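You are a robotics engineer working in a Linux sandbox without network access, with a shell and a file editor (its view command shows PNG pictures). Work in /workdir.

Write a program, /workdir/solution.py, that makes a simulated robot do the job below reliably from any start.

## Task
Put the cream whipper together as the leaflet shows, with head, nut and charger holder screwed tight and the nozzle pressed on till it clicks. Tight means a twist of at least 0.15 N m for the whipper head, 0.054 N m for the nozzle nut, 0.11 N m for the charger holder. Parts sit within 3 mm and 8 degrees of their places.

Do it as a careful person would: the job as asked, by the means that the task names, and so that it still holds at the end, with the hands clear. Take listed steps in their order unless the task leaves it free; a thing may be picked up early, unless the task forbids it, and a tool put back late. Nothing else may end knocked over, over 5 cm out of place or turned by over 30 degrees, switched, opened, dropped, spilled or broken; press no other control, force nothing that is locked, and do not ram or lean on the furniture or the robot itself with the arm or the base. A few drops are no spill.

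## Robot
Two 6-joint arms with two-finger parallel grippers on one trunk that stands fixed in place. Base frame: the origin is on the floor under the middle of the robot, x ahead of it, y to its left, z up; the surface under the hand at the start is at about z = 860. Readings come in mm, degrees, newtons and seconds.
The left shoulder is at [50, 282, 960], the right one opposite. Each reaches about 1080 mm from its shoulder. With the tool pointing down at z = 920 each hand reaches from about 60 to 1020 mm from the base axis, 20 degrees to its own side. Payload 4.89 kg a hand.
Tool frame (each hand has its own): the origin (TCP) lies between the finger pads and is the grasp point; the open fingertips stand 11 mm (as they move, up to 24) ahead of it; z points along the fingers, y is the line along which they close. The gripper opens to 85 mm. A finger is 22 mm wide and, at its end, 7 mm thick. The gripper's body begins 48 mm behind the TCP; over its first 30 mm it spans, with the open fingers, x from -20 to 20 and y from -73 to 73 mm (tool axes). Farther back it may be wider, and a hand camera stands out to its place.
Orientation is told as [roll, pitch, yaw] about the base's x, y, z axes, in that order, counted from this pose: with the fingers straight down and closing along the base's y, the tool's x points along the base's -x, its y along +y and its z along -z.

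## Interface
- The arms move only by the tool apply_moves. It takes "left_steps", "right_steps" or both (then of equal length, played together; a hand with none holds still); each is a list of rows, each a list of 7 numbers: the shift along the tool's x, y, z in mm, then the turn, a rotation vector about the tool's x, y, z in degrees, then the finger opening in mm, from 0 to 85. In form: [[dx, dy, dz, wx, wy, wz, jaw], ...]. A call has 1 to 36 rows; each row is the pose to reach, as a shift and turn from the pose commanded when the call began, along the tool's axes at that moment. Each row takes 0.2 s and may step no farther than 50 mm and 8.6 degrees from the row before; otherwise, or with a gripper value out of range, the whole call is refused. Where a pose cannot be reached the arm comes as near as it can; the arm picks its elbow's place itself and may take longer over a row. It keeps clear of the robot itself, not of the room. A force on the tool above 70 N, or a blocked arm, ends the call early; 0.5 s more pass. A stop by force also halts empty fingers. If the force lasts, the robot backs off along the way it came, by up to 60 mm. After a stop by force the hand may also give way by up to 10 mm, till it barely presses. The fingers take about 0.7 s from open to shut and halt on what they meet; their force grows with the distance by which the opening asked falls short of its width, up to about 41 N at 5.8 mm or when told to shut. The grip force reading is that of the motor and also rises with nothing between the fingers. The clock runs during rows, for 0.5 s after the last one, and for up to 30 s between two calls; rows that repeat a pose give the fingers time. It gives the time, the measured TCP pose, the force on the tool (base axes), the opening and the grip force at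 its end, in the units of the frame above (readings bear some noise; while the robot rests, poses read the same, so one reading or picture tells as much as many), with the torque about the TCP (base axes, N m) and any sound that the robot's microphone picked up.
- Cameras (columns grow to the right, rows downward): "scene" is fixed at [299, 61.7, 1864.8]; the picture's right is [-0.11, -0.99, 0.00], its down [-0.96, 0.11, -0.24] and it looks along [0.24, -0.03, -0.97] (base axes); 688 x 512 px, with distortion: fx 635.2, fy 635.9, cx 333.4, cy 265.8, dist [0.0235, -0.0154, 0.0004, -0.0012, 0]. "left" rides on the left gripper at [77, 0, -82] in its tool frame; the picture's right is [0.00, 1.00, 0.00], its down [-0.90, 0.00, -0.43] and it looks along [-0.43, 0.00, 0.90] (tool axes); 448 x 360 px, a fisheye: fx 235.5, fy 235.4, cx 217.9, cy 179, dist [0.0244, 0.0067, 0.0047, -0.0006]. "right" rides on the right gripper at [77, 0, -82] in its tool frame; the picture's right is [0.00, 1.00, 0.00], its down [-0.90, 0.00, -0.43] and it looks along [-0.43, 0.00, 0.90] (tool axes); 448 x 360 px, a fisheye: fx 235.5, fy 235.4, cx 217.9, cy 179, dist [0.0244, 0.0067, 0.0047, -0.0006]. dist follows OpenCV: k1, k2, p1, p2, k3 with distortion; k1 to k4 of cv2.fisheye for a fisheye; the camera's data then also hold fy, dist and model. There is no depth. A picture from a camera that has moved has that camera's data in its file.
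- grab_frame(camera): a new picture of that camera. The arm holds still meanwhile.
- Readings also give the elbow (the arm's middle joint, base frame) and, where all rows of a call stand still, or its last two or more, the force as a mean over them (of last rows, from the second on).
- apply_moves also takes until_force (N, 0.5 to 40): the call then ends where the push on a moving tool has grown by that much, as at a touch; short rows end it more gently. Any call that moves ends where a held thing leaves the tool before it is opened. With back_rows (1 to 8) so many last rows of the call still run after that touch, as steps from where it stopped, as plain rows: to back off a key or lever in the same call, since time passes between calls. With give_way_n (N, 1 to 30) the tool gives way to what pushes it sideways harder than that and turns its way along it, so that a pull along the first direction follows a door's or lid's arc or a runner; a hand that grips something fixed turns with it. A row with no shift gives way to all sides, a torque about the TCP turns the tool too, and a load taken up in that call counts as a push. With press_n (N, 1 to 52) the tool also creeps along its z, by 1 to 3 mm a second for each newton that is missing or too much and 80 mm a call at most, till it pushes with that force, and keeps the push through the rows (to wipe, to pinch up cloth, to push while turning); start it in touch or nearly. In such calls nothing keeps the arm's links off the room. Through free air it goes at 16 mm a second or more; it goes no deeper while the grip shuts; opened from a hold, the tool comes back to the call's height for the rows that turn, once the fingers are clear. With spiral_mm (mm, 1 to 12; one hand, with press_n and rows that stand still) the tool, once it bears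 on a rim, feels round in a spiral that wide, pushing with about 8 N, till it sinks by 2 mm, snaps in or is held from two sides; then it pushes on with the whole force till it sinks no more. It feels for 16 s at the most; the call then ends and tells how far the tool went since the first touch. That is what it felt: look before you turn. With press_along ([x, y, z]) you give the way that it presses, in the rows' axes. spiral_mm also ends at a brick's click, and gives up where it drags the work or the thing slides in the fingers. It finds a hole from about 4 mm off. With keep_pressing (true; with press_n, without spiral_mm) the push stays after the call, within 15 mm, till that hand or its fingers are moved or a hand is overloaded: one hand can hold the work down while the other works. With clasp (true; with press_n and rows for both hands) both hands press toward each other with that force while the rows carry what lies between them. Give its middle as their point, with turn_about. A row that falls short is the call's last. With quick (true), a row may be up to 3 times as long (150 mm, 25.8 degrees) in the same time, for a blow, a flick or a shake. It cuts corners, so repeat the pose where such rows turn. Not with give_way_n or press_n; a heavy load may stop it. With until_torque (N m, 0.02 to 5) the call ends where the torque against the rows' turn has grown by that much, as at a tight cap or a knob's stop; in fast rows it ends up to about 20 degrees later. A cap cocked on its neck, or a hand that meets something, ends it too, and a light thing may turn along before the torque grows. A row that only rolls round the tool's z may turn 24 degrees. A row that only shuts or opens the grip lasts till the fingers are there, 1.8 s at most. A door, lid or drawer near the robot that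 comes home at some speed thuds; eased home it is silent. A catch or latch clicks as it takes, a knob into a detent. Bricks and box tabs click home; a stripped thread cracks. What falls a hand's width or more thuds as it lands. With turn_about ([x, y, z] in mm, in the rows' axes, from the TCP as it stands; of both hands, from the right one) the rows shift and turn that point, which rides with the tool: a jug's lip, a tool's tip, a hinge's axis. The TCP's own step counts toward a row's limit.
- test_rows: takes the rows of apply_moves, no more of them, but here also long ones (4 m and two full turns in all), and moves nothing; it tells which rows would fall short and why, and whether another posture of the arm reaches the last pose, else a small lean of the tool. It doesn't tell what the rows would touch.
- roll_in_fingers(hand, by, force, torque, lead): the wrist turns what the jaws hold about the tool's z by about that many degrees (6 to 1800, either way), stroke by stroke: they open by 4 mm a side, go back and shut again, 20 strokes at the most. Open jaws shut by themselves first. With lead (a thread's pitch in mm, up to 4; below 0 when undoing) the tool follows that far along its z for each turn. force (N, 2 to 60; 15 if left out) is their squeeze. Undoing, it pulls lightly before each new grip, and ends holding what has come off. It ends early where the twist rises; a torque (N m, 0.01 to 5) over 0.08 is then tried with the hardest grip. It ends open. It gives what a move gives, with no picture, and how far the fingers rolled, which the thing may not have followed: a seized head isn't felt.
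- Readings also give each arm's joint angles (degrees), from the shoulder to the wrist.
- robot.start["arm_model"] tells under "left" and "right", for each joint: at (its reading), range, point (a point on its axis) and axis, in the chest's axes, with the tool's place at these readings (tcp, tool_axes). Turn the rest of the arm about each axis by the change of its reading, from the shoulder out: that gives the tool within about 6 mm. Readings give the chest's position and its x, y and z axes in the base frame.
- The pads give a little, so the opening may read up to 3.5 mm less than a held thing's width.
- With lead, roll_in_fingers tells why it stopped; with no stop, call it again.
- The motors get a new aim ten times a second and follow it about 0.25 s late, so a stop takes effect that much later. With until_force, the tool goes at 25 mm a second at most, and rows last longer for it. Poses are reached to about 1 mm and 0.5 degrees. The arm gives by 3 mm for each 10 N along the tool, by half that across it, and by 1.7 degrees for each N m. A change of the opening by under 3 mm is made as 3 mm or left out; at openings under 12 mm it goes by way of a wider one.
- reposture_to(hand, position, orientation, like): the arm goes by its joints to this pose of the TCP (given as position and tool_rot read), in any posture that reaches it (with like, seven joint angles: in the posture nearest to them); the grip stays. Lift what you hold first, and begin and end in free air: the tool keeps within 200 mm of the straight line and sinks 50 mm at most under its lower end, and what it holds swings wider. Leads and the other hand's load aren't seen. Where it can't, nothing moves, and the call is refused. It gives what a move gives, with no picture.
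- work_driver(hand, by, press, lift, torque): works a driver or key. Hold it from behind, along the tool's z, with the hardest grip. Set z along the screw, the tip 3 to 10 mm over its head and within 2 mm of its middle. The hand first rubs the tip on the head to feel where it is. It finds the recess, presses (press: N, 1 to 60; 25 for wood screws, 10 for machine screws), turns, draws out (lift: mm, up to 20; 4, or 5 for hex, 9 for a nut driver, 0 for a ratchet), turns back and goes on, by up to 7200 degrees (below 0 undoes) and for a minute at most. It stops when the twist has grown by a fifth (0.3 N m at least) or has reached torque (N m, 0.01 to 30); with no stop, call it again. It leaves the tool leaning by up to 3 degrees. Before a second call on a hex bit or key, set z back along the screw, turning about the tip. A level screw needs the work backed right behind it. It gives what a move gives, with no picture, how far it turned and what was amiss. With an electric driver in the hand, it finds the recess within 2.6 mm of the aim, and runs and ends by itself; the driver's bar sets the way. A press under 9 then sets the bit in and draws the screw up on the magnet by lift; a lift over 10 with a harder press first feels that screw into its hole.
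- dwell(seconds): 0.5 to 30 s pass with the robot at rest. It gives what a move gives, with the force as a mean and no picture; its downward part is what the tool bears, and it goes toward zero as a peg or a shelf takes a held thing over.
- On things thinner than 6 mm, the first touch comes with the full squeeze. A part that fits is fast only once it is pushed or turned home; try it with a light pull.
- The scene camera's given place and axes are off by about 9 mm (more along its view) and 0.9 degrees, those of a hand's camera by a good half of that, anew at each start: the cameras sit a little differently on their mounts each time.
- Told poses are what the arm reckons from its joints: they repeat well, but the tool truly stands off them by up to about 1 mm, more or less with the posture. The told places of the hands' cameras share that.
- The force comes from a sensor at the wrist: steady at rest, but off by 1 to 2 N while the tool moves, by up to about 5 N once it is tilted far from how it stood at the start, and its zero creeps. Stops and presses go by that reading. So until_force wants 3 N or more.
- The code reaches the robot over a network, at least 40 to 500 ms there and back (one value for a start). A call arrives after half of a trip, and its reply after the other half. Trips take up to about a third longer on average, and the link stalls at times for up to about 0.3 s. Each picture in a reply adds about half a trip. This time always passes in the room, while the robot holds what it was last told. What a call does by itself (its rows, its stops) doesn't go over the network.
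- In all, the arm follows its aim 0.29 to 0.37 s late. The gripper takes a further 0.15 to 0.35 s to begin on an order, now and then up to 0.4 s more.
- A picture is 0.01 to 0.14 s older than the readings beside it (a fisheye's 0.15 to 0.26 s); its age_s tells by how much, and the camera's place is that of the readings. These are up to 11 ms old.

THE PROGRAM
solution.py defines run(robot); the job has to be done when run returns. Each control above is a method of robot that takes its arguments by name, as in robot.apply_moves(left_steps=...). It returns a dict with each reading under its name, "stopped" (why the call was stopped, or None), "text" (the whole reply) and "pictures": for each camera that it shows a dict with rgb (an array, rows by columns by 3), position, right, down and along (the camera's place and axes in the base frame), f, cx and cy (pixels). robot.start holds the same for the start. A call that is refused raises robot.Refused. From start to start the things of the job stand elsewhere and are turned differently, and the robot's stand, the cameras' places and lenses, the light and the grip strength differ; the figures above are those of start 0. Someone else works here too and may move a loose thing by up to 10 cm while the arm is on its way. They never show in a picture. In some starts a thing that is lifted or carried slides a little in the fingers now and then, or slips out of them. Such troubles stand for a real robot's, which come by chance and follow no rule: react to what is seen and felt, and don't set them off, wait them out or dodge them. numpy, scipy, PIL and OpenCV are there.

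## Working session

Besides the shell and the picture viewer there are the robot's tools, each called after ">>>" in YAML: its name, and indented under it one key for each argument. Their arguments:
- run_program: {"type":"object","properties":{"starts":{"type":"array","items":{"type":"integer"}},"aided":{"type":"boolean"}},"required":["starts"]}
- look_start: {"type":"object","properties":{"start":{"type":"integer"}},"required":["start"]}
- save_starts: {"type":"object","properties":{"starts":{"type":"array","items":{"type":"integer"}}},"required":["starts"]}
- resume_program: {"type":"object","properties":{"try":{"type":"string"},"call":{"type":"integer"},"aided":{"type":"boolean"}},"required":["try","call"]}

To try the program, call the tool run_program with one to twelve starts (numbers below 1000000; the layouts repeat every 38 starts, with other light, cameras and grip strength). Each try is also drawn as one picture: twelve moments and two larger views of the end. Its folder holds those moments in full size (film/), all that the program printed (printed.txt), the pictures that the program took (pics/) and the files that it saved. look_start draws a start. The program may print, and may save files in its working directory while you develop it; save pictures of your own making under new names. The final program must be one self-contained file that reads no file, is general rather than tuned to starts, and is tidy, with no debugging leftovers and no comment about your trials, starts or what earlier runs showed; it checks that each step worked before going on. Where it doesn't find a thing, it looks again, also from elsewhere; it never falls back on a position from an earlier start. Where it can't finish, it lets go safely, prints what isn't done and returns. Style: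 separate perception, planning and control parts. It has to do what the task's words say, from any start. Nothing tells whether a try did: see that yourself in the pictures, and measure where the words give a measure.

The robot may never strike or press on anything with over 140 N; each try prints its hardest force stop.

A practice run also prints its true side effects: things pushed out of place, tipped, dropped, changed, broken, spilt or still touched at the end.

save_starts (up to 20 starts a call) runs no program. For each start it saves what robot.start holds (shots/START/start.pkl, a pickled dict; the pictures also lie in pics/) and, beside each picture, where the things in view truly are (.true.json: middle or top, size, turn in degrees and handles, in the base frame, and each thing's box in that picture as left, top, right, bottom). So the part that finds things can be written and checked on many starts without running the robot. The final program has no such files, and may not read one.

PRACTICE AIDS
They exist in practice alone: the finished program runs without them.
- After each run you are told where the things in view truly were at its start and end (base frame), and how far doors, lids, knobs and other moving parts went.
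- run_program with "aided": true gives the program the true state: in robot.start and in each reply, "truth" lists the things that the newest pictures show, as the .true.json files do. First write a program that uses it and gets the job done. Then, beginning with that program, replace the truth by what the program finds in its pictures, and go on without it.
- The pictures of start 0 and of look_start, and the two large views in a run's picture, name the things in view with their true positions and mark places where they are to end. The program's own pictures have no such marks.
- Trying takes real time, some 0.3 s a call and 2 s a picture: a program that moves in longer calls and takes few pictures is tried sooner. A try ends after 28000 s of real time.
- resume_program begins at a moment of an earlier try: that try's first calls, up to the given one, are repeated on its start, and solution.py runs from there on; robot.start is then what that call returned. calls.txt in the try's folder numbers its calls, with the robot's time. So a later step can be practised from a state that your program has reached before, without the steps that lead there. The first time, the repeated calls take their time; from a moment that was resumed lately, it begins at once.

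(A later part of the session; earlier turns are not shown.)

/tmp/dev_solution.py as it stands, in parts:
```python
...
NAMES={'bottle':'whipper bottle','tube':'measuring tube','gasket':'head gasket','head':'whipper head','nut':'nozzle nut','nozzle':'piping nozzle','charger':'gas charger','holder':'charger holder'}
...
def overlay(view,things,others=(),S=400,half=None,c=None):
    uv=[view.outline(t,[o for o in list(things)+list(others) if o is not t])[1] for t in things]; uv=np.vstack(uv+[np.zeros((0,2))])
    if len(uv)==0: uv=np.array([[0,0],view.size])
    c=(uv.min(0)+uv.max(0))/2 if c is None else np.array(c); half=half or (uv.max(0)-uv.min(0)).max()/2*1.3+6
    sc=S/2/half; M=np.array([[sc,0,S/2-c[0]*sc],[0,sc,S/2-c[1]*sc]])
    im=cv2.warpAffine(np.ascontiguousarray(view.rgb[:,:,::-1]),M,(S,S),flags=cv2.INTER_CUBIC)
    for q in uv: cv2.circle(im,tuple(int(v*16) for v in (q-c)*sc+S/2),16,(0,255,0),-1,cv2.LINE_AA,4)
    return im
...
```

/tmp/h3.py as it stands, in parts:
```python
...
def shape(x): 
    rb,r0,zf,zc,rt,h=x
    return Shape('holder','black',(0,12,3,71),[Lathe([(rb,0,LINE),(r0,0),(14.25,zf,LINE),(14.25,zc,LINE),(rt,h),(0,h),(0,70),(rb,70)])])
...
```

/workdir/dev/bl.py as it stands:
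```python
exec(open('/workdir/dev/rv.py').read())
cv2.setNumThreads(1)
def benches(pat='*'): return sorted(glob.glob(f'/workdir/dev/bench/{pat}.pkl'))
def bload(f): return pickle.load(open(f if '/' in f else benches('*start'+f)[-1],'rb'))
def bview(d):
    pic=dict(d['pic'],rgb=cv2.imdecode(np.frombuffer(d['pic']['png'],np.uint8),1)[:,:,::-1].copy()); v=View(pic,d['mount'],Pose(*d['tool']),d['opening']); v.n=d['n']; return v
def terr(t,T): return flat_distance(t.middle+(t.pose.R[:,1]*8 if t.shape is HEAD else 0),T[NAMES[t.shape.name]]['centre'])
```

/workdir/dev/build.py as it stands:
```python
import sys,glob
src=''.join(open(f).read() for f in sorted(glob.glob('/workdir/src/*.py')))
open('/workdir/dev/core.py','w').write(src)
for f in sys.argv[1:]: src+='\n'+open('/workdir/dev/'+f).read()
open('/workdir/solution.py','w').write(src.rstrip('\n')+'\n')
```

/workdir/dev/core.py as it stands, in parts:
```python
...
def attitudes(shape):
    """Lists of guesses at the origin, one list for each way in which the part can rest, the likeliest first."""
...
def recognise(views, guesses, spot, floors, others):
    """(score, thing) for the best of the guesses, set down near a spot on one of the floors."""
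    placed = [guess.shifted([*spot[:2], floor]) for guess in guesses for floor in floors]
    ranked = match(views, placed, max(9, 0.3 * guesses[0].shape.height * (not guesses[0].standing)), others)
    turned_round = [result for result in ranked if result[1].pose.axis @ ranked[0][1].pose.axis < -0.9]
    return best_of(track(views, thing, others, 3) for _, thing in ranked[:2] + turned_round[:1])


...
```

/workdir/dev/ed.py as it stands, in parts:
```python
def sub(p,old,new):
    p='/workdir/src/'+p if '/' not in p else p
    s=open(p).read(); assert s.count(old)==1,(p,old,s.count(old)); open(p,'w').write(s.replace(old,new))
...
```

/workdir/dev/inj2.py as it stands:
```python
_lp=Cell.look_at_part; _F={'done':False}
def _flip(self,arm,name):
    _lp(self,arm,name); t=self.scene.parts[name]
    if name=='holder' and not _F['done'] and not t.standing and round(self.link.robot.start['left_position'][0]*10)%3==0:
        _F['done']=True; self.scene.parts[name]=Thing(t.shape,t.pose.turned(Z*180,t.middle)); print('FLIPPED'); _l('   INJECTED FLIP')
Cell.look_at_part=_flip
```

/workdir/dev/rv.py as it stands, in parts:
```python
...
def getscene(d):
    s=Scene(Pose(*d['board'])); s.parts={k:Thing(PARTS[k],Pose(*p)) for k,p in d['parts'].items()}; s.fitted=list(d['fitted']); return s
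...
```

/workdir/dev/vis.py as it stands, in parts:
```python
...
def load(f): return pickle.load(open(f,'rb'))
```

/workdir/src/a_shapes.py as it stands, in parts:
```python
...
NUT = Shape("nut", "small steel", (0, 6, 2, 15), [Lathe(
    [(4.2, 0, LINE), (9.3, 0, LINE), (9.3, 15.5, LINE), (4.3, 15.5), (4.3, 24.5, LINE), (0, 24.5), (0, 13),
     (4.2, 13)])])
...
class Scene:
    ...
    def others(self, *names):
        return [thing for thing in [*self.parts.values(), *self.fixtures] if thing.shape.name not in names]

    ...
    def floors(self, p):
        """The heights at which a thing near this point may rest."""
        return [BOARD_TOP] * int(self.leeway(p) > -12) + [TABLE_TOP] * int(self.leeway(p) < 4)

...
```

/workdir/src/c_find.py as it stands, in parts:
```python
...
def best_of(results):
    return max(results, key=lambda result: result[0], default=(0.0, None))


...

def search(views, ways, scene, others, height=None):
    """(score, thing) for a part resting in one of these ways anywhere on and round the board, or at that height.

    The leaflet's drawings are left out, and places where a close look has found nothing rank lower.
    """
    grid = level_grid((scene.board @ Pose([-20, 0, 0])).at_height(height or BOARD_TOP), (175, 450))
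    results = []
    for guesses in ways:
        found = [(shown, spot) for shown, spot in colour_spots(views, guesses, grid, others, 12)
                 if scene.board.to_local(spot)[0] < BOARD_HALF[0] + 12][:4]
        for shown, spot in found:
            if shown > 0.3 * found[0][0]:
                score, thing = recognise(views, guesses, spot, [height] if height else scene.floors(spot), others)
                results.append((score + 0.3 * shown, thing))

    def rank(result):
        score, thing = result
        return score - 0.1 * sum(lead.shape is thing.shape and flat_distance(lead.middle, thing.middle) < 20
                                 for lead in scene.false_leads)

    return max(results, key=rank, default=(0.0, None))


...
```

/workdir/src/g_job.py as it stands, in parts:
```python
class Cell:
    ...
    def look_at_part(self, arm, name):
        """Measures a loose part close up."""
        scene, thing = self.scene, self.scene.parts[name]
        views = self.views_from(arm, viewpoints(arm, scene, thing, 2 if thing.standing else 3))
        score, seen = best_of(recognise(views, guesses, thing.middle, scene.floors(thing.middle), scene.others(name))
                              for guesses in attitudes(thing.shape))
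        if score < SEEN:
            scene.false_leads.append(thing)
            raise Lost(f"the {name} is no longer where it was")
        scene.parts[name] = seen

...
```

```bash
cd /workdir && cat > /tmp/n1.py <<'E'
exec(open('/workdir/dev/bl.py').read())
R=[r for r in pickle.load(open('/tmp/benchR.pkl','rb')) if r[:2]==('c','nut')]
R.sort(key=lambda r:r[3]-r[4]); ims=[]
for r in R[:14]:
    tag,n=r[2].split(':'); B=bload(tag); V=B['V']; ns=[ns for ns,name in B['close'] if ns[-1]==int(n)]
    if not ns: continue
    ns=ns[0]; d=V[ns[-1]]; s=getscene(d); th=s.parts['nut']; vs=[bview(V[n]) for n in ns]
    print(r[2],len(ns),'tilt',d['truth'][NAMES['nut']]['tilt'],'prior standing',th.standing,np.round(r[3:5],2))
    if len(ims)<3:
        rr=[recognise(vs,gs,th.middle,s.floors(th.middle),s.others('nut')) for gs in attitudes(NUT)]
        ims.append(np.hstack([overlay(v,[t],S=260,half=32) for _,t in rr for v in vs[:2]]))
cv2.imwrite('/tmp/n1.png',np.vstack(ims))
E
python3 /tmp/n1.py
```

```text
86:260 3 tilt 90 prior standing False [0.45 0.48]
129:214 3 tilt 90 prior standing False [0.49 0.46]
53:163 3 tilt 90 prior standing False [0.46 0.42]
56:210 2 tilt 90 prior standing True [0.42 0.36]
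57:211 3 tilt 90 prior standing False [0.5  0.45]
86:272 2 tilt 90 prior standing True [0.54 0.48]
167:162 3 tilt 90 prior standing False [0.48 0.42]
198:37 3 tilt 90 prior standing False [0.49 0.42]
83:352 2 tilt 90 prior standing True [0.52 0.44]
130:183 3 tilt 90 prior standing False [0.54 0.46]
191:207 3 tilt 90 prior standing False [0.45 0.37]
165:194 3 tilt 90 prior standing False [0.42 0.33]
82:332 2 tilt 0 prior standing True [0.57 0.47]
133:188 2 tilt 90 prior standing True [0.47 0.38]
```

View /tmp/n1.png

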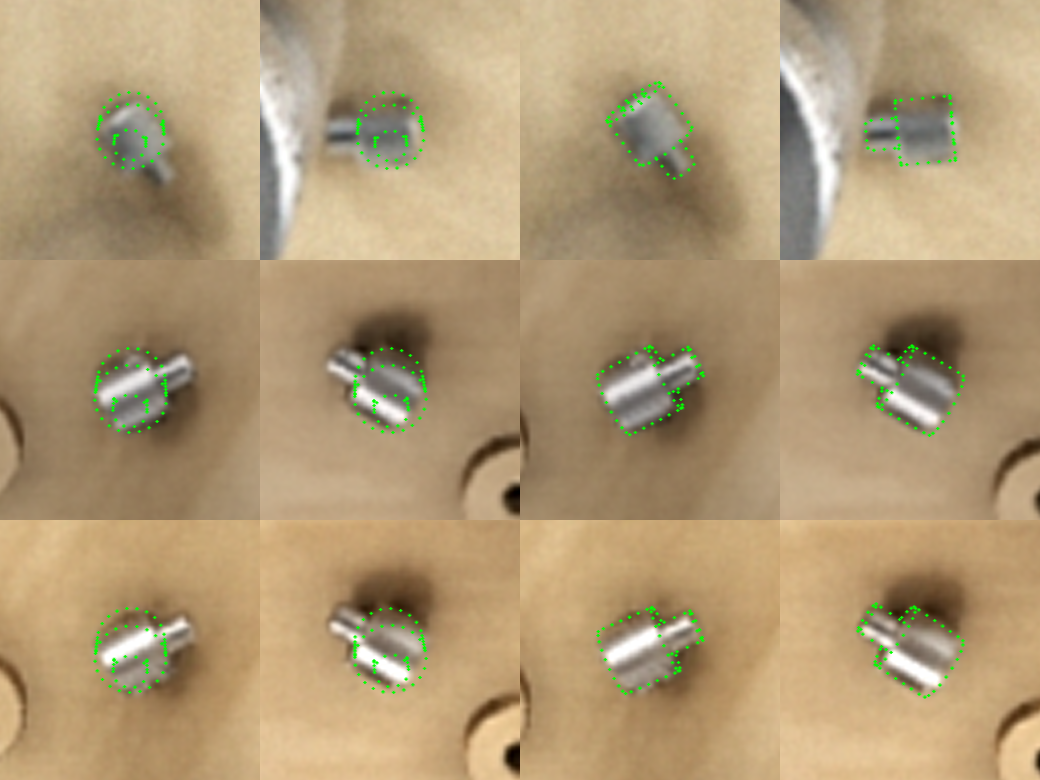

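```bash
cd /workdir && python3 - <<'E'
exec(open('dev/ed.py').read())
sub('c_find.py','''def search(views, ways''','''def identify(views, thing, scene):
    """(score, thing) for a loose part near where it was, however it rests now.

    A lying nut's body can pass for a standing nut, so that has to show a little better.
    """
    floors, others = scene.floors(thing.middle), scene.others(thing.shape.name)
    results = [recognise(views, guesses, thing.middle, floors, others) for guesses in attitudes(thing.shape)]
    return max(results, key=lambda result: result[0] - 0.05 * (thing.shape is NUT and result[1].standing))


def search(views, ways''')
sub('g_job.py','''        score, seen = best_of(recognise(views, guesses, thing.middle, scene.floors(thing.middle), scene.others(name))
                              for guesses in attitudes(thing.shape))
''','''        score, seen = identify(views, thing, scene)
''')
E
python3 dev/build.py dbg.py log.py inj2.py; python3 dev/check.py
```

```text
checked 2136 lines
```

>>> run_program:
  starts: [165,192,194,195,196,197,199,200,201,202,203,204]
  aided: true

```text
start 165: the program ran to its end; ended at 1315 s after 541 calls; force stops 0; side effects: none; picture: runs/043_start165/film.png
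truly, at the start (base frame, mm): whipper bottle middle [548.0, 16.0, 939.0], turned -41.0 degrees; measuring tube middle [407.0, 169.0, 898.0], turned 56.0 degrees; head gasket middle [465.0, 296.0, 892.0], turned -93.0 degrees; gas charger middle [470.0, -190.0, 904.0], turned 4.0 degrees; whipper head middle [580.0, 254.0, 894.0], turned 178.0 degrees; nozzle nut middle [406.0, 98.0, 881.0], turned -93.0 degrees; piping nozzle middle [522.0, -82.0, 880.0], turned 127.0 degrees; charger holder middle [428.0, 1.0, 886.0], turned -117.0 degrees; juice glass middle [718.0, 321.0, 903.0], turned 87.0 degrees; dairy board middle [505.0, 74.0, 875.0], turned -93.0 degrees; juice glass middle [723.0, 420.0, 903.0], turned 87.0 degrees; leaflet middle [755.0, 48.0, 993.0], turned -93.0 degrees; walnut middle [680.0, -254.0, 879.0], turned 140.0 degrees; walnut middle [681.0, -293.0, 880.0], turned 94.0 degrees
truly, at the end (base frame, mm): whipper bottle middle [549.0, 18.0, 939.0], turned -44.0 degrees; whipper head middle [543.0, 24.0, 1019.0], turned 46.0 degrees; nozzle nut middle [537.0, 6.0, 1040.0], turned -12.0 degrees; piping nozzle middle [537.0, 6.0, 1062.0], turned 105.0 degrees; charger holder middle [558.0, 29.0, 1065.0], turned 110.0 degrees; cheese plate middle [506.0, 662.0, 864.0], turned 87.0 degrees; raclette cheese slice middle [544.0, 660.0, 868.0]
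nut: the nut is no longer where it was
The whipper is put together.
END 541 1315.0 holder

start 192: the program ran to its end; ended at 1316 s after 522 calls; force stops 0; side effects: none; picture: runs/043_start192/film.png
truly, at the start (base frame, mm): whipper bottle middle [502.0, 137.0, 939.0], turned 143.0 degrees; measuring tube middle [633.0, 89.0, 898.0], turned -180.0 degrees; head gasket middle [499.0, 309.0, 892.0], turned -89.0 degrees; gas charger middle [572.0, 275.0, 904.0], turned 81.0 degrees; whipper head middle [642.0, 315.0, 894.0], turned -83.0 degrees; nozzle nut middle [642.0, 22.0, 881.0], turned 162.0 degrees; piping nozzle middle [423.0, -178.0, 880.0], turned 80.0 degrees; charger holder middle [435.0, 14.0, 886.0], turned -86.0 degrees; dairy board middle [551.0, 90.0, 875.0], turned -89.0 degrees; juice glass middle [750.0, 336.0, 903.0], turned 90.0 degrees; juice glass middle [750.0, 436.0, 903.0], turned 90.0 degrees
truly, at the end (base frame, mm): whipper bottle middle [500.0, 136.0, 939.0], turned 139.0 degrees; whipper head middle [503.0, 128.0, 1019.0], turned -157.0 degrees; nozzle nut middle [516.0, 143.0, 1040.0], turned -97.0 degrees; piping nozzle middle [516.0, 143.0, 1062.0], turned 74.0 degrees; charger holder middle [487.0, 130.0, 1065.0], turned 103.0 degrees; raclette cheese slice middle [483.0, 667.0, 868.0]; cheese plate middle [521.0, 667.0, 864.0], turned 90.0 degrees
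truly, parts that move: linen drawer slides from 0 (shut) to 361 (open) mm: 0 at the start, 0 to 0 on the way, 0 at the end; fondue fork drawer slides from 0 (shut) to 361 (open) mm: 0 at the start, 0 to 0 on the way, 0 at the end
FLIPPED
The whipper is put together.
END 522 1315.5 holder

start 194: the program ran to its end; ended at 1315 s after 598 calls; force stops 0; side effects: none; picture: runs/043_start194/film.png
truly, at the start (base frame, mm): whipper bottle middle [581.0, 209.0, 939.0], turned 98.0 degrees; measuring tube middle [414.0, 261.0, 898.0], turned 26.0 degrees; head gasket middle [438.0, 355.0, 892.0], turned -82.0 degrees; gas charger middle [359.0, 273.0, 892.0], turned -53.0 degrees; whipper head middle [518.0, 381.0, 894.0], turned 49.0 degrees; nozzle nut middle [426.0, 38.0, 881.0], turned 83.0 degrees; piping nozzle middle [471.0, 18.0, 880.0], turned 50.0 degrees; charger holder middle [486.0, -124.0, 886.0], turned 71.0 degrees; dairy board middle [519.0, 144.0, 875.0], turned -82.0 degrees
truly, at the end (base frame, mm): whipper bottle middle [582.0, 210.0, 939.0], turned 93.0 degrees; whipper head middle [586.0, 203.0, 1019.0], turned -147.0 degrees; nozzle nut middle [596.0, 219.0, 1040.0], turned 38.0 degrees; piping nozzle middle [596.0, 219.0, 1062.0], turned 89.0 degrees; charger holder middle [570.0, 202.0, 1065.0], turned 27.0 degrees
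tube: the tube has slipped out
tube: the tube has slipped out
nozzle: the nozzle did not sit right
holder: the holder has slipped out
The whipper is put together.
END 598 1315.5 holder

start 195: the program ran to its end; ended at 1197 s after 511 calls; force stops 0; side effects: none; picture: runs/043_start195/film.png
truly, at the start (base frame, mm): whipper bottle middle [447.0, -64.0, 939.0], turned -29.0 degrees; measuring tube middle [309.0, -28.0, 898.0], turned 9.0 degrees; head gasket middle [385.0, 122.0, 892.0], turned -93.0 degrees; gas charger middle [385.0, -259.0, 904.0], turned -42.0 degrees; whipper head middle [468.0, 93.0, 894.0], turned -75.0 degrees; nozzle nut middle [303.0, -77.0, 881.0], turned -179.0 degrees; piping nozzle middle [472.0, -366.0, 880.0], turned 33.0 degrees; charger holder middle [501.0, -169.0, 886.0], turned 60.0 degrees; walnut middle [591.0, -415.0, 879.0], turned 140.0 degrees; leaflet middle [665.0, -112.0, 993.0], turned -93.0 degrees; walnut middle [592.0, -454.0, 880.0], turned 94.0 degrees; walnut middle [642.0, -412.0, 880.0], turned 119.0 degrees; juice glass middle [627.0, 160.0, 903.0], turned 87.0 degrees; dairy board middle [424.0, -100.0, 875.0], turned -93.0 degrees; walnut middle [628.0, -456.0, 879.0], turned 130.0 degrees; walnut middle [593.0, -493.0, 880.0], turned 109.0 degrees
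truly, at the end (base frame, mm): whipper bottle middle [448.0, -63.0, 939.0], turned -33.0 degrees; whipper head middle [448.0, -72.0, 1019.0], turned 179.0 degrees; nozzle nut middle [465.0, -64.0, 1040.0], turned 153.0 degrees; piping nozzle middle [465.0, -64.0, 1062.0], turned 73.0 degrees; charger holder middle [434.0, -63.0, 1065.0], turned 64.0 degrees; raclette cheese slice middle [375.0, 503.0, 868.0]; cheese plate middle [413.0, 501.0, 864.0], turned 87.0 degrees; raclette cheese slice middle [451.0, 499.0, 868.0]; raclette pan middle [558.0, 465.0, 871.0], turned -3.0 degrees; walnut middle [592.0, -454.0, 880.0], turned 94.0 degrees; walnut middle [591.0, -415.0, 879.0], turned 140.0 degrees; walnut middle [593.0, -493.0, 880.0], turned 109.0 degrees; walnut middle [628.0, -456.0, 879.0], turned 130.0 degrees; walnut middle [625.0, -494.0, 879.0], turned 103.0 degrees; walnut middle [642.0, -412.0, 880.0], turned 119.0 degrees
truly, parts that move: fondue warmer heat dial turns from 0 (shut) to 90 (open) degrees: 0 at the start, 0 to 0 on the way, 0 at the end
FLIPPED
The whipper is put together.
END 511 1196.9 holder

start 196: the program ran to its end; ended at 1272 s after 518 calls; force stops 0; side effects: none; picture: runs/043_start196/film.png
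truly, at the start (base frame, mm): whipper bottle middle [528.0, 40.0, 939.0], turned -59.0 degrees; measuring tube middle [465.0, 127.0, 898.0], turned 95.0 degrees; head gasket middle [531.0, 328.0, 892.0], turned -89.0 degrees; gas charger middle [664.0, 43.0, 904.0], turned 38.0 degrees; whipper head middle [661.0, 364.0, 894.0], turned -138.0 degrees; nozzle nut middle [481.0, -124.0, 881.0], turned -2.0 degrees; piping nozzle middle [610.0, 2.0, 880.0], turned 37.0 degrees; charger holder middle [681.0, -129.0, 886.0], turned -171.0 degrees
truly, at the end (base frame, mm): whipper bottle middle [527.0, 38.0, 939.0], turned -66.0 degrees; whipper head middle [529.0, 30.0, 1019.0], turned -167.0 degrees; nozzle nut middle [543.0, 42.0, 1040.0], turned -50.0 degrees; piping nozzle middle [543.0, 42.0, 1062.0], turned -36.0 degrees; charger holder middle [513.0, 35.0, 1065.0], turned 83.0 degrees
nut: the nut is no longer where it was
The whipper is put together.
END 518 1272.0 holder

start 197: the program ran to its end; ended at 1372 s after 544 calls; force stops 0; side effects: none; picture: runs/043_start197/film.png
truly, at the start (base frame, mm): whipper bottle middle [525.0, 98.0, 939.0], turned 41.0 degrees; measuring tube middle [405.0, 176.0, 898.0], turned 61.0 degrees; head gasket middle [481.0, 256.0, 892.0], turned -90.0 degrees; gas charger middle [433.0, -108.0, 904.0], turned 8.0 degrees; whipper head middle [614.0, 257.0, 894.0], turned -179.0 degrees; nozzle nut middle [528.0, -104.0, 881.0], turned -47.0 degrees; piping nozzle middle [455.0, -234.0, 880.0], turned 54.0 degrees; charger holder middle [409.0, -50.0, 886.0], turned -150.0 degrees; juice glass middle [722.0, 406.0, 903.0], turned 90.0 degrees; juice glass middle [722.0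, 306.0, 903.0], turned 90.0 degrees; dairy board middle [531.0, 36.0, 875.0], turned -90.0 degrees; raclette cheese slice middle [454.0, 637.0, 868.0]; raclette cheese slice middle [530.0, 636.0, 868.0]; cheese plate middle [492.0, 636.0, 864.0], turned 90.0 degrees
truly, at the end (base frame, mm): whipper bottle middle [524.0, 101.0, 939.0], turned 18.0 degrees; whipper head middle [517.0, 105.0, 1019.0], turned 59.0 degrees; nozzle nut middle [515.0, 86.0, 1040.0], turned 39.0 degrees; piping nozzle middle [515.0, 86.0, 1062.0], turned 57.0 degrees; charger holder middle [531.0, 113.0, 1065.0], turned -8.0 degrees; cheese plate middle [492.0, 636.0, 864.0], turned 90.0 degrees; raclette cheese slice middle [530.0, 636.0, 868.0]
truly, parts that move: fondue fork drawer slides from 0 (shut) to 361 (open) mm: 0 at the start, 0 to 0 on the way, 0 at the end
head: the head has slipped out
The whipper is put together.
END 544 1371.9 holder

start 199: the program ran to its end; ended at 1262 s after 558 calls; force stops 0; side effects: none; picture: runs/043_start199/film.png
truly, at the start (base frame, mm): whipper bottle middle [565.0, 118.0, 939.0], turned 84.0 degrees; measuring tube middle [596.0, 193.0, 898.0], turned -109.0 degrees; head gasket middle [573.0, 288.0, 892.0], turned -94.0 degrees; gas charger middle [478.0, 80.0, 904.0], turned -151.0 degrees; whipper head middle [685.0, 126.0, 894.0], turned 121.0 degrees; nozzle nut middle [695.0, -126.0, 881.0], turned -157.0 degrees; piping nozzle middle [594.0, -158.0, 880.0], turned 15.0 degrees; charger holder middle [673.0, -69.0, 886.0], turned 155.0 degrees; dairy board middle [607.0, 65.0, 875.0], turned -94.0 degrees
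truly, at the end (base frame, mm): whipper bottle middle [568.0, 120.0, 939.0], turned 76.0 degrees; whipper head middle [565.0, 127.0, 1019.0], turned 26.0 degrees; nozzle nut middle [553.0, 113.0, 1040.0], turned -3.0 degrees; piping nozzle middle [553.0, 113.0, 1062.0], turned 74.0 degrees; charger holder middle [581.0, 126.0, 1065.0], turned 56.0 degrees
charger: the charger has slipped out
The whipper is put together.
END 558 1262.1 holder

start 200: the program ran to its end; ended at 1286 s after 506 calls; force stops 0; side effects: none; picture: runs/043_start200/film.png
truly, at the start (base frame, mm): whipper bottle middle [641.0, -40.0, 939.0], turned 162.0 degrees; measuring tube middle [611.0, -168.0, 898.0], turned 72.0 degrees; head gasket middle [562.0, 246.0, 892.0], turned -92.0 degrees; gas charger middle [508.0, 147.0, 904.0], turned -121.0 degrees; whipper head middle [677.0, 74.0, 894.0], turned 134.0 degrees; nozzle nut middle [535.0, -179.0, 881.0], turned -148.0 degrees; piping nozzle middle [666.0, -250.0, 880.0], turned 81.0 degrees; charger holder middle [486.0, 32.0, 886.0], turned 44.0 degrees; dairy board middle [604.0, 24.0, 875.0], turned -92.0 degrees; juice glass middle [805.0, 268.0, 903.0], turned 88.0 degrees; juice glass middle [809.0, 367.0, 903.0], turned 88.0 degrees
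truly, at the end (base frame, mm): whipper bottle middle [640.0, -38.0, 939.0], turned 155.0 degrees; gas charger middle [649.0, -27.0, 1059.0], turned -50.0 degrees; whipper head middle [634.0, -33.0, 1019.0], turned 52.0 degrees; nozzle nut middle [630.0, -51.0, 1040.0], turned -41.0 degrees; piping nozzle middle [630.0, -51.0, 1062.0], turned 147.0 degrees; charger holder middle [649.0, -27.0, 1065.0], turned -84.0 degrees; raclette cheese slice middle [551.0, 608.0, 868.0]
FLIPPED
holder: the holder has shifted
The whipper is put together.
END 506 1285.5 holder

start 201: the program ran to its end; ended at 1319 s after 518 calls; force stops 0; side effects: none; picture: runs/043_start201/film.png
truly, at the start (base frame, mm): whipper bottle middle [429.0, 54.0, 939.0], turned -159.0 degrees; measuring tube middle [380.0, 145.0, 898.0], turned 174.0 degrees; head gasket middle [410.0, 333.0, 892.0], turned -89.0 degrees; gas charger middle [464.0, -114.0, 904.0], turned -114.0 degrees; whipper head middle [506.0, 330.0, 894.0], turned -16.0 degrees; nozzle nut middle [486.0, -158.0, 881.0], turned 109.0 degrees; piping nozzle middle [380.0, -148.0, 880.0], turned -179.0 degrees; charger holder middle [340.0, -76.0, 885.0], turned -150.0 degrees; walnut middle [651.0, -188.0, 879.0], turned 144.0 degrees; walnut middle [655.0, -227.0, 880.0], turned 98.0 degrees; dairy board middle [464.0, 114.0, 875.0], turned -89.0 degrees; walnut middle [702.0, -183.0, 880.0], turned 123.0 degrees; walnut middle [658.0, -266.0, 880.0], turned 113.0 degrees; juice glass middle [649.0, 387.0, 903.0], turned 91.0 degrees; walnut middle [691.0, -227.0, 879.0], turned 134.0 degrees; leaflet middle [705.0, 118.0, 993.0], turned -89.0 degrees
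truly, at the end (base frame, mm): whipper bottle middle [427.0, 53.0, 939.0], turned -165.0 degrees; gas charger middle [413.0, 52.0, 1059.0], turned -131.0 degrees; whipper head middle [428.0, 45.0, 1019.0], turned -174.0 degrees; nozzle nut middle [444.0, 55.0, 1040.0], turned -137.0 degrees; piping nozzle middle [444.0, 55.0, 1062.0], turned -31.0 degrees; charger holder middle [413.0, 51.0, 1065.0], turned -86.0 degrees; raclette cheese slice middle [376.0, 713.0, 868.0]; cheese plate middle [414.0, 714.0, 864.0], turned 91.0 degrees; raclette cheese slice middle [452.0, 714.0, 868.0]; juice glass middle [648.0, 487.0, 903.0], turned 91.0 degrees; juice glass middle [649.0, 387.0, 903.0], turned 91.0 degrees
FLIPPED
The whipper is put together.
END 518 1319.3 holder

start 202: the program ran to its end; ended at 1401 s after 550 calls; force stops 0; side effects: none; picture: runs/043_start202/film.png
truly, at the start (base frame, mm): whipper bottle middle [448.0, 20.0, 939.0], turned 178.0 degrees; measuring tube middle [508.0, 162.0, 898.0], turned 121.0 degrees; head gasket middle [430.0, 148.0, 892.0], turned -94.0 degrees; gas charger middle [367.0, -18.0, 904.0], turned 176.0 degrees; whipper head middle [563.0, 34.0, 894.0], turned 17.0 degrees; nozzle nut middle [316.0, -333.0, 881.0], turned -97.0 degrees; piping nozzle middle [438.0, -179.0, 880.0], turned 146.0 degrees; charger holder middle [518.0, -244.0, 886.0], turned 128.0 degrees; juice glass middle [676.0, 200.0, 903.0], turned 87.0 degrees; juice glass middle [682.0, 300.0, 903.0], turned 87.0 degrees; walnut middle [637.0, -375.0, 879.0], turned 140.0 degrees; leaflet middle [713.0, -73.0, 993.0], turned -93.0 degrees; dairy board middle [466.0, -75.0, 875.0], turned -94.0 degrees; walnut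 middle [637.0, -414.0, 880.0], turned 93.0 degrees; walnut middle [688.0, -372.0, 880.0], turned 119.0 degrees; walnut middle [674.0, -416.0, 879.0], turned 130.0 degrees
truly, at the end (base frame, mm): whipper bottle middle [451.0, 19.0, 939.0], turned 173.0 degrees; whipper head middle [451.0, 27.0, 1019.0], turned -3.0 degrees; nozzle nut middle [434.0, 19.0, 1040.0], turned 106.0 degrees; piping nozzle middle [434.0, 19.0, 1062.0], turned 127.0 degrees; charger holder middle [465.0, 18.0, 1065.0], turned -158.0 degrees; raclette cheese slice middle [427.0, 544.0, 868.0]; cheese plate middle [465.0, 542.0, 864.0], turned 87.0 degrees; raclette cheese slice middle [503.0, 540.0, 868.0]; raclette pan middle [609.0, 505.0, 871.0], turned -3.0 degrees; walnut middle [638.0, -453.0, 880.0], turned 109.0 degrees; walnut middle [637.0, -414.0, 880.0], turned 93.0 degrees
nozzle: the nozzle has slipped out
FLIPPED
holder: the holder has slipped out
The whipper is put together.
END 550 1401.0 holder

start 203: the program ran to its end; ended at 1223 s after 490 calls; force stops 0; side effects: none; picture: runs/043_start203/film.png
truly, at the start (base frame, mm): whipper bottle middle [548.0, 16.0, 939.0], turned -41.0 degrees; measuring tube middle [407.0, 169.0, 898.0], turned 56.0 degrees; head gasket middle [465.0, 296.0, 892.0], turned -93.0 degrees; gas charger middle [470.0, -190.0, 904.0], turned 4.0 degrees; whipper head middle [580.0, 254.0, 894.0], turned 178.0 degrees; nozzle nut middle [406.0, 98.0, 881.0], turned -93.0 degrees; piping nozzle middle [522.0, -82.0, 880.0], turned 127.0 degrees; charger holder middle [428.0, 1.0, 886.0], turned -117.0 degrees; dairy board middle [505.0, 74.0, 875.0], turned -93.0 degrees; juice glass middle [723.0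, 420.0, 903.0], turned 87.0 degrees; juice glass middle [718.0, 321.0, 903.0], turned 87.0 degrees; leaflet middle [755.0, 48.0, 993.0], turned -93.0 degrees; walnut middle [680.0, -254.0, 879.0], turned 140.0 degrees; walnut middle [681.0, -293.0, 880.0], turned 94.0 degrees; walnut middle [731.0, -252.0, 880.0], turned 119.0 degrees; raclette cheese slice middle [544.0, 660.0, 868.0]
truly, at the end (base frame, mm): whipper bottle middle [550.0, 16.0, 939.0], turned -45.0 degrees; whipper head middle [549.0, 24.0, 1019.0], turned 4.0 degrees; nozzle nut middle [533.0, 14.0, 1040.0], turned 22.0 degrees; piping nozzle middle [533.0, 14.0, 1062.0], turned 134.0 degrees; charger holder middle [563.0, 17.0, 1065.0], turned 96.0 degrees; cheese plate middle [506.0, 662.0, 864.0], turned 87.0 degrees; raclette cheese slice middle [544.0, 660.0, 868.0]
The whipper is put together.
END 490 1222.5 holder

start 204: the program ran to its end; ended at 1294 s after 520 calls; force stops 0; side effects: none; picture: runs/043_start204/film.png
truly, at the start (base frame, mm): whipper bottle middle [581.0, -101.0, 939.0], turned -77.0 degrees; measuring tube middle [456.0, -140.0, 898.0], turned -118.0 degrees; head gasket middle [528.0, 148.0, 892.0], turned -97.0 degrees; gas charger middle [546.0, 52.0, 904.0], turned -54.0 degrees; whipper head middle [648.0, 116.0, 894.0], turned 45.0 degrees; nozzle nut middle [436.0, 39.0, 881.0], turned -66.0 degrees; piping nozzle middle [473.0, -21.0, 880.0], turned 53.0 degrees; charger holder middle [532.0, -248.0, 886.0], turned -138.0 degrees; dairy board middle [552.0, -76.0, 875.0], turned -97.0 degrees; leaflet middle [795.0, -114.0, 993.0], turned -97.0 degrees; juice glass middle [775.0, 161.0, 903.0], turned 83.0 degrees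; juice glass middle [786.0, 260.0, 903.0], turned 83.0 degrees; walnut middle [700.0, -410.0, 879.0], turned 137.0 degrees; raclette cheese slice middle [547.0, 520.0, 868.0]
truly, at the end (base frame, mm): whipper bottle middle [584.0, -99.0, 939.0], turned -85.0 degrees; gas charger middle [598.0, -99.0, 1059.0], turned -85.0 degrees; whipper head middle [584.0, -91.0, 1019.0], turned -1.0 degrees; nozzle nut middle [567.0, -99.0, 1040.0], turned -133.0 degrees; piping nozzle middle [567.0, -99.0, 1062.0], turned -137.0 degrees; charger holder middle [598.0, -99.0, 1065.0], turned 2.0 degrees; raclette cheese slice middle [547.0, 520.0, 868.0]; cheese plate middle [585.0, 515.0, 864.0], turned 83.0 degrees; raclette cheese slice middle [622.0, 511.0, 868.0]
holder: the holder has slipped out
The whipper is put together.
END 520 1294.2 holder
```

```bash
cd /workdir && rm -rf dev/src_043 && cp -r src dev/src_043 && cat > /tmp/t1.py <<'E'
import re,glob
for f in sorted(glob.glob('runs/043*/log.txt')):
    L=[re.sub(' +',' ',l) for l in open(f)]; out=[]
    for i,l in enumerate(L):
        if '> tighten' in l:
            j=next(k for k in range(i+1,len(L)) if '> free_hands' in L[k] or k==len(L)-1)
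            T=[float(re.search(r'Tz (\S+)',x).group(1)) for x in L[i:j] if 'press_n' in x]
            z=[float(re.search(r'Tz (\S+)',x).group(1)) for x in L[i:j] if 'until_for=6' in x]
            out.append(f"{l.split()[-1]} n{len(T)} {T[-1]-z[-1]:.2f}{'' if any('> steady' in x for x in L[i:j]) else '*'}")
    g=[re.search(r'\[([^\]]+)\] \S+ F.* w (\S+)',L[i+3].split('mv')[1]).groups() for i,l in enumerate(L) if ' track ' in l and 'gasket' in l and 'until_for=6' in L[i+1]]
    print(f[5:-8],*out,'| gasket',[(a.split(',')[-1],b) for a,b in g])
E
python3 /tmp/t1.py; grep -n -E "> |!!|TRUTH" runs/043_start197/log.txt | sed -n 8,50p | cut -c1-170
```

```text
043_start165 head n1 0.56 nut n4 0.13* holder n2 0.19* | gasket [(' 913.8', '10.4')]
043_start192 head n1 0.48 nut n4 0.17* holder n6 0.18* | gasket [(' 914.5', '10.4')]
043_start194 head n1 0.44 nut n10 0.18* holder n3 0.19* | gasket [(' 914.1', '10.4')]
043_start195 head n1 0.50 nut n13 0.20* holder n8 0.17* | gasket [(' 913.9', '9.6')]
043_start196 head n1 0.37 nut n3 0.13* holder n10 0.22* | gasket [(' 914.1', '10.1')]
043_start197 head n3 0.38 nut n1 0.33* holder n6 0.19* | gasket [(' 914.4', '10.4')]
043_start199 head n1 0.41 nut n12 0.12* holder n4 0.18* | gasket [(' 914.4', '10.4')]
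043_start200 head n1 0.40 nut n13 0.16* holder n6 0.19* | gasket [(' 914.1', '10.4')]
043_start201 head n2 0.61 nut n7 0.33* holder n4 0.19* | gasket [(' 914.2', '9.9')]
043_start202 head n1 0.38 nut n2 0.11* holder n7 0.19* | gasket [(' 914.2', '10.1')]
043_start203 head n1 0.51 nut n13 0.21* holder n5 0.19* | gasket [(' 914.3', '10.4')]
043_start204 head n2 0.62 nut n10 0.15* holder n8 0.23* | gasket [(' 914.1', '10.5')]
38:[48 143] > free_hands
39:[49 145] > fit tube
40:[49 145] > handle tube
41:[49 145] plan_handling tube left merit 13.8 [405.6 175.5 940. ] yaw-20 ax[ 0.  0. -1.] -> None (1.1s)
47:[61 171] plan_handling tube left merit 13.8 [405.3 175.7 940. ] yaw-20 ax[ 0.  0. -1.] -> None (0.6s)
52:[67 185] > insert tube
59:[72 203] > secure tube
61:[75 208] > finish tube
66:[80 217] > fit gasket
67:[80 217] > handle gasket
68:[80 217] plan_handling gasket left merit 3.6 [482.  272.9 915. ] yaw-0 ax[ 0.  0. -1.] -> None (1.5s)
72:[88 234] plan_handling gasket left merit 3.6 [481.7 273.1 915. ] yaw-0 ax[ 0.  0. -1.] -> None (0.6s)
78:[95 248] > insert gasket
83:[99 258] > secure gasket
84:[101 261]    TRUTH head gasket [526.0, 99.0, 1019.0] -> [526.0, 100.0, 1011.0] tilt 0
86:[102 263] > square_up
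93:[112 283] > finish gasket
98:[117 292] > fit head
99:[117 292] > handle head
100:[117 292] plan_handling head left merit 11.3 [613.8 265.5 899.2] yaw50 ax[ 0.  0. -1.] -> None (1.0s)
105:[125 309] plan_handling head left merit 11.4 [613.6 265.2 899.2] yaw50 ax[ 0.  0. -1.] -> None (0.5s)
110:[131 325] > insert head
114:[132 329] !! in insert the head has slipped out
115:[132 329] > free_hands
117:[134 333] > survey
124:[148 356] > fit gasket
125:[148 356] > square_up
132:[159 397] > finish gasket
137:[164 406] > handle head
138:[164 406] plan_handling head left merit 14.1 [525.7 222.  899.2] yaw150 ax[ 0.  0. -1.] -> None (1.2s)
143:[172 423] plan_handling head left merit 14.1 [525.7 221.8 899.2] yaw150 ax[ 0.  0. -1.] -> None (0.6s)
148:[178 441] > insert head
153:[182 453] > secure head
166:[201 511] > finish head
170:[205 520] > tighten head
172:[205 520] > steady
185:[223 568] > free_hands
187:[227 578] > fit nut
188:[227 578] > handle nut
189:[227 578] plan_handling nut right merit 3.7 [ 530.8 -100.7  897. ] yaw44 ax[ 0.  0. -1.] -> [ 499.  -147.7  897. ] yaw89 ax[ 0.  0. -1.] (0.9s)
192:[235 601] plan_handling nut right merit 3.7 [ 530.2 -100.7  897. ] yaw44 ax[ 0.  0. -1.] -> [ 499.  -147.7  897. ] yaw-1 ax[ 0.  0. -1.] (0.8s)
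197:[241 617] > set_down
200:[246 628] > handle nut
```

```bash
cd /workdir && python3 - <<'E'
import pickle,glob
for f in sorted(glob.glob('runs/04[13]*/views.pkl')):
    V=pickle.load(open(f,'rb')); out=[]; last=None
    for d in V:
        t=d['truth'].get('whipper bottle')
        if t and (last is None or abs(t['yaw']-last)>2.5): out.append((d['n'],t['yaw'],d['fitted'][-1:] )); last=t['yaw']
    print(f[5:-10],*[f"{n}:{y:.0f}{''.join(k)[:3]}" for n,y,k in out])
E
```

```text
041_start165 1:-41 245:-44nut
041_start166 1:-77 146:-90hea 411:-93noz
041_start167 1:100 242:95nut
041_start168 1:50 160:46hea
041_start169 1:169 422:166hol
041_start170 1:40 133:37hea 277:33nut
041_start171 1:-24 174:-28hea 255:-31nut 479:-34hol
041_start190 1:-42 182:-46hea
041_start191 1:153 158:150hea
041_start192 1:143
041_start193 1:-157 227:-154nut 457:-157hol
041_start198 1:-148 272:-151nut
043_start165 1:-41 324:-44nut
043_start192 1:143 154:140hea
043_start194 1:98 195:93hea
043_start195 1:-29 231:-33nut
043_start196 1:-59 228:-65nut
043_start197 1:41 203:22hea 494:18hol
043_start199 1:84 139:79hea 509:76hol
043_start200 1:162 147:156hea
043_start201 1:-159 246:-164nut
043_start202 1:178 228:175nut
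043_start203 1:-41 355:-44noz
043_start204 1:-77 160:-82hea 214:-85nut
```

```bash
cd /workdir && python3 dev/build.py && python3 dev/check.py && cat src/d_kin.py && grep -n -E "truth|pickle|open\(|imwrite|print\(|TODO|start [0-9]|run [0-9]" solution.py; grep -n "^#" solution.py; cp solution.py dev/solution_044.py
```

```text
checked 2136 lines

# ======================================================================================
# Planning
# ======================================================================================

class Kinematics:
    """An arm's chain of joints, to tell what it can reach and how its wrist has to wind."""

    JOINTS = [0, 1, 3, 4, 5, 6]
    MARGIN = np.array([5, 5, 14, 5, 5, 6])

    def __init__(self, model, chest):
        self.rest = np.array(model["at"], float)[self.JOINTS]
        self.limits = np.array(model["range"], float)[self.JOINTS]
        self.points = chest.to_world(np.array(model["point"], float)[self.JOINTS])
        self.axes = unit(np.array(model["axis"], float)[self.JOINTS]) @ chest.R.T
        self.tool = chest @ Pose(model["tcp"], Rotation.from_matrix(np.transpose(model["tool_axes"])).as_matrix())

    def forward(self, angles):
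        """The tool's pose, and a point on each joint's axis with that axis."""
        R, p, points, axes = np.eye(3), np.zeros(3), [], []
        for point, axis, angle in zip(self.points, self.axes, angles - self.rest):
            points.append(p + R @ point)
            axes.append(R @ axis)
            R = R @ turn(axis * angle)
            p = points[-1] - R @ point
        return Pose(p, R) @ self.tool, np.array(points), np.array(axes)

    def solve(self, goal):
        """Joint angles for a tool pose in the working posture, or None."""
        angles = self.rest.copy()
        angles[0] += self.axes[0, 2] * wrap(bearing(goal.p - self.points[0]) - bearing(self.tool.p - self.points[0]))
        tool, _, axes = self.forward(angles)
        angles[5] += np.sign(axes[5] @ tool.axis) * turn_vector(tool.R.T @ goal.R)[2]
        for _ in range(25):
            tool, points, axes = self.forward(angles)
            error = np.concatenate([(goal.p - tool.p) / 300, cv2.Rodrigues(goal.R @ tool.R.T)[0].ravel()])
            if np.linalg.norm(error) < 1e-4:
                angles[5] = wrap(angles[5])
                inside = (angles > self.limits[:, 0] + self.MARGIN) & (angles < self.limits[:, 1] - self.MARGIN)
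                return angles if inside.all() and 20 < angles[4] < 160 else None
            jacobian = np.vstack([np.cross(axes, tool.p - points).T / 300, axes.T])
            step = np.linalg.solve(jacobian.T @ jacobian + 1e-4 * np.eye(6), jacobian.T @ error)
            angles = angles + np.degrees(step * min(1.0, 0.5 / np.abs(step).max()))
        return None

    def slack(self, goal):
        """How far the joints stay from their limits and from a stretched wrist in a reachable pose."""
        angles = self.solve(goal)
        return min((angles - self.limits[:, 0]).min(), (self.limits[:, 1] - angles).min(), 80 - abs(angles[4] - 90))

    def path(self, start, angles, goal, stride, twist):
        """Tool poses on the straight line to the goal, turned the way the joints can follow."""
        target = self.solve(goal)
        if target is None:
            return None
        slack = turn_vector(self.forward(angles)[0].R.T @ start.R)
        shares = np.linspace(0, 1, 13)
        turns = Rotation.from_matrix([self.forward(angles + s * (target - angles))[0].R for s in shares])
        fastest = np.degrees((turns[:-1].inv() * turns[1:]).magnitude()).max() * 12 + np.linalg.norm(slack)
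        count = int(max(1, np.ceil(np.linalg.norm(goal.p - start.p) / stride), np.ceil(fastest / twist)))
        return [Pose(start.p + s * (goal.p - start.p),
                     self.forward(angles + s * (target - angles))[0].R @ turn((1 - s) * slack))
                for s in np.arange(1, count) / count] + [goal]

1789:                print(f"{name}: {setback}")
1810:                print(f"{name}: {setback}")
2130:        print("The whipper is put together.")
2132:        print(f"Stopped: {reason}. Not fitted: {', '.join(to_do)}.")
33:# ======================================================================================
34:# Geometry
35:# ======================================================================================
128:# ======================================================================================
129:# The parts, as solids of revolution
130:# ======================================================================================
273:# Where a part belongs: its foot in the frame of another part; and how far above that it first
274:# bears on the other, lands when it misses the hole, and begins to overlap with anything.
286:# How a standing part is taken: the fingertips' height over its foot, the width in the jaws,
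287:# their opening before and after, how far that width may be off, and how far off its axis they close.
297:# How a part is screwed: pitch; the push while it runs down; the twist that tells it is snug,
298:# the twist aimed at and the least that will do; the fingertips' least height over its seat;
299:# and the lift that clears its neighbours when the hand turns back.
461:# ======================================================================================
462:# Perception
463:# ======================================================================================
935:# ======================================================================================
936:# Planning
937:# ======================================================================================
1007:# A way to take a part; a transfer also has the tool pose in which the part is set down again.
1465:# ======================================================================================
1466:# Control
1467:# ======================================================================================
```

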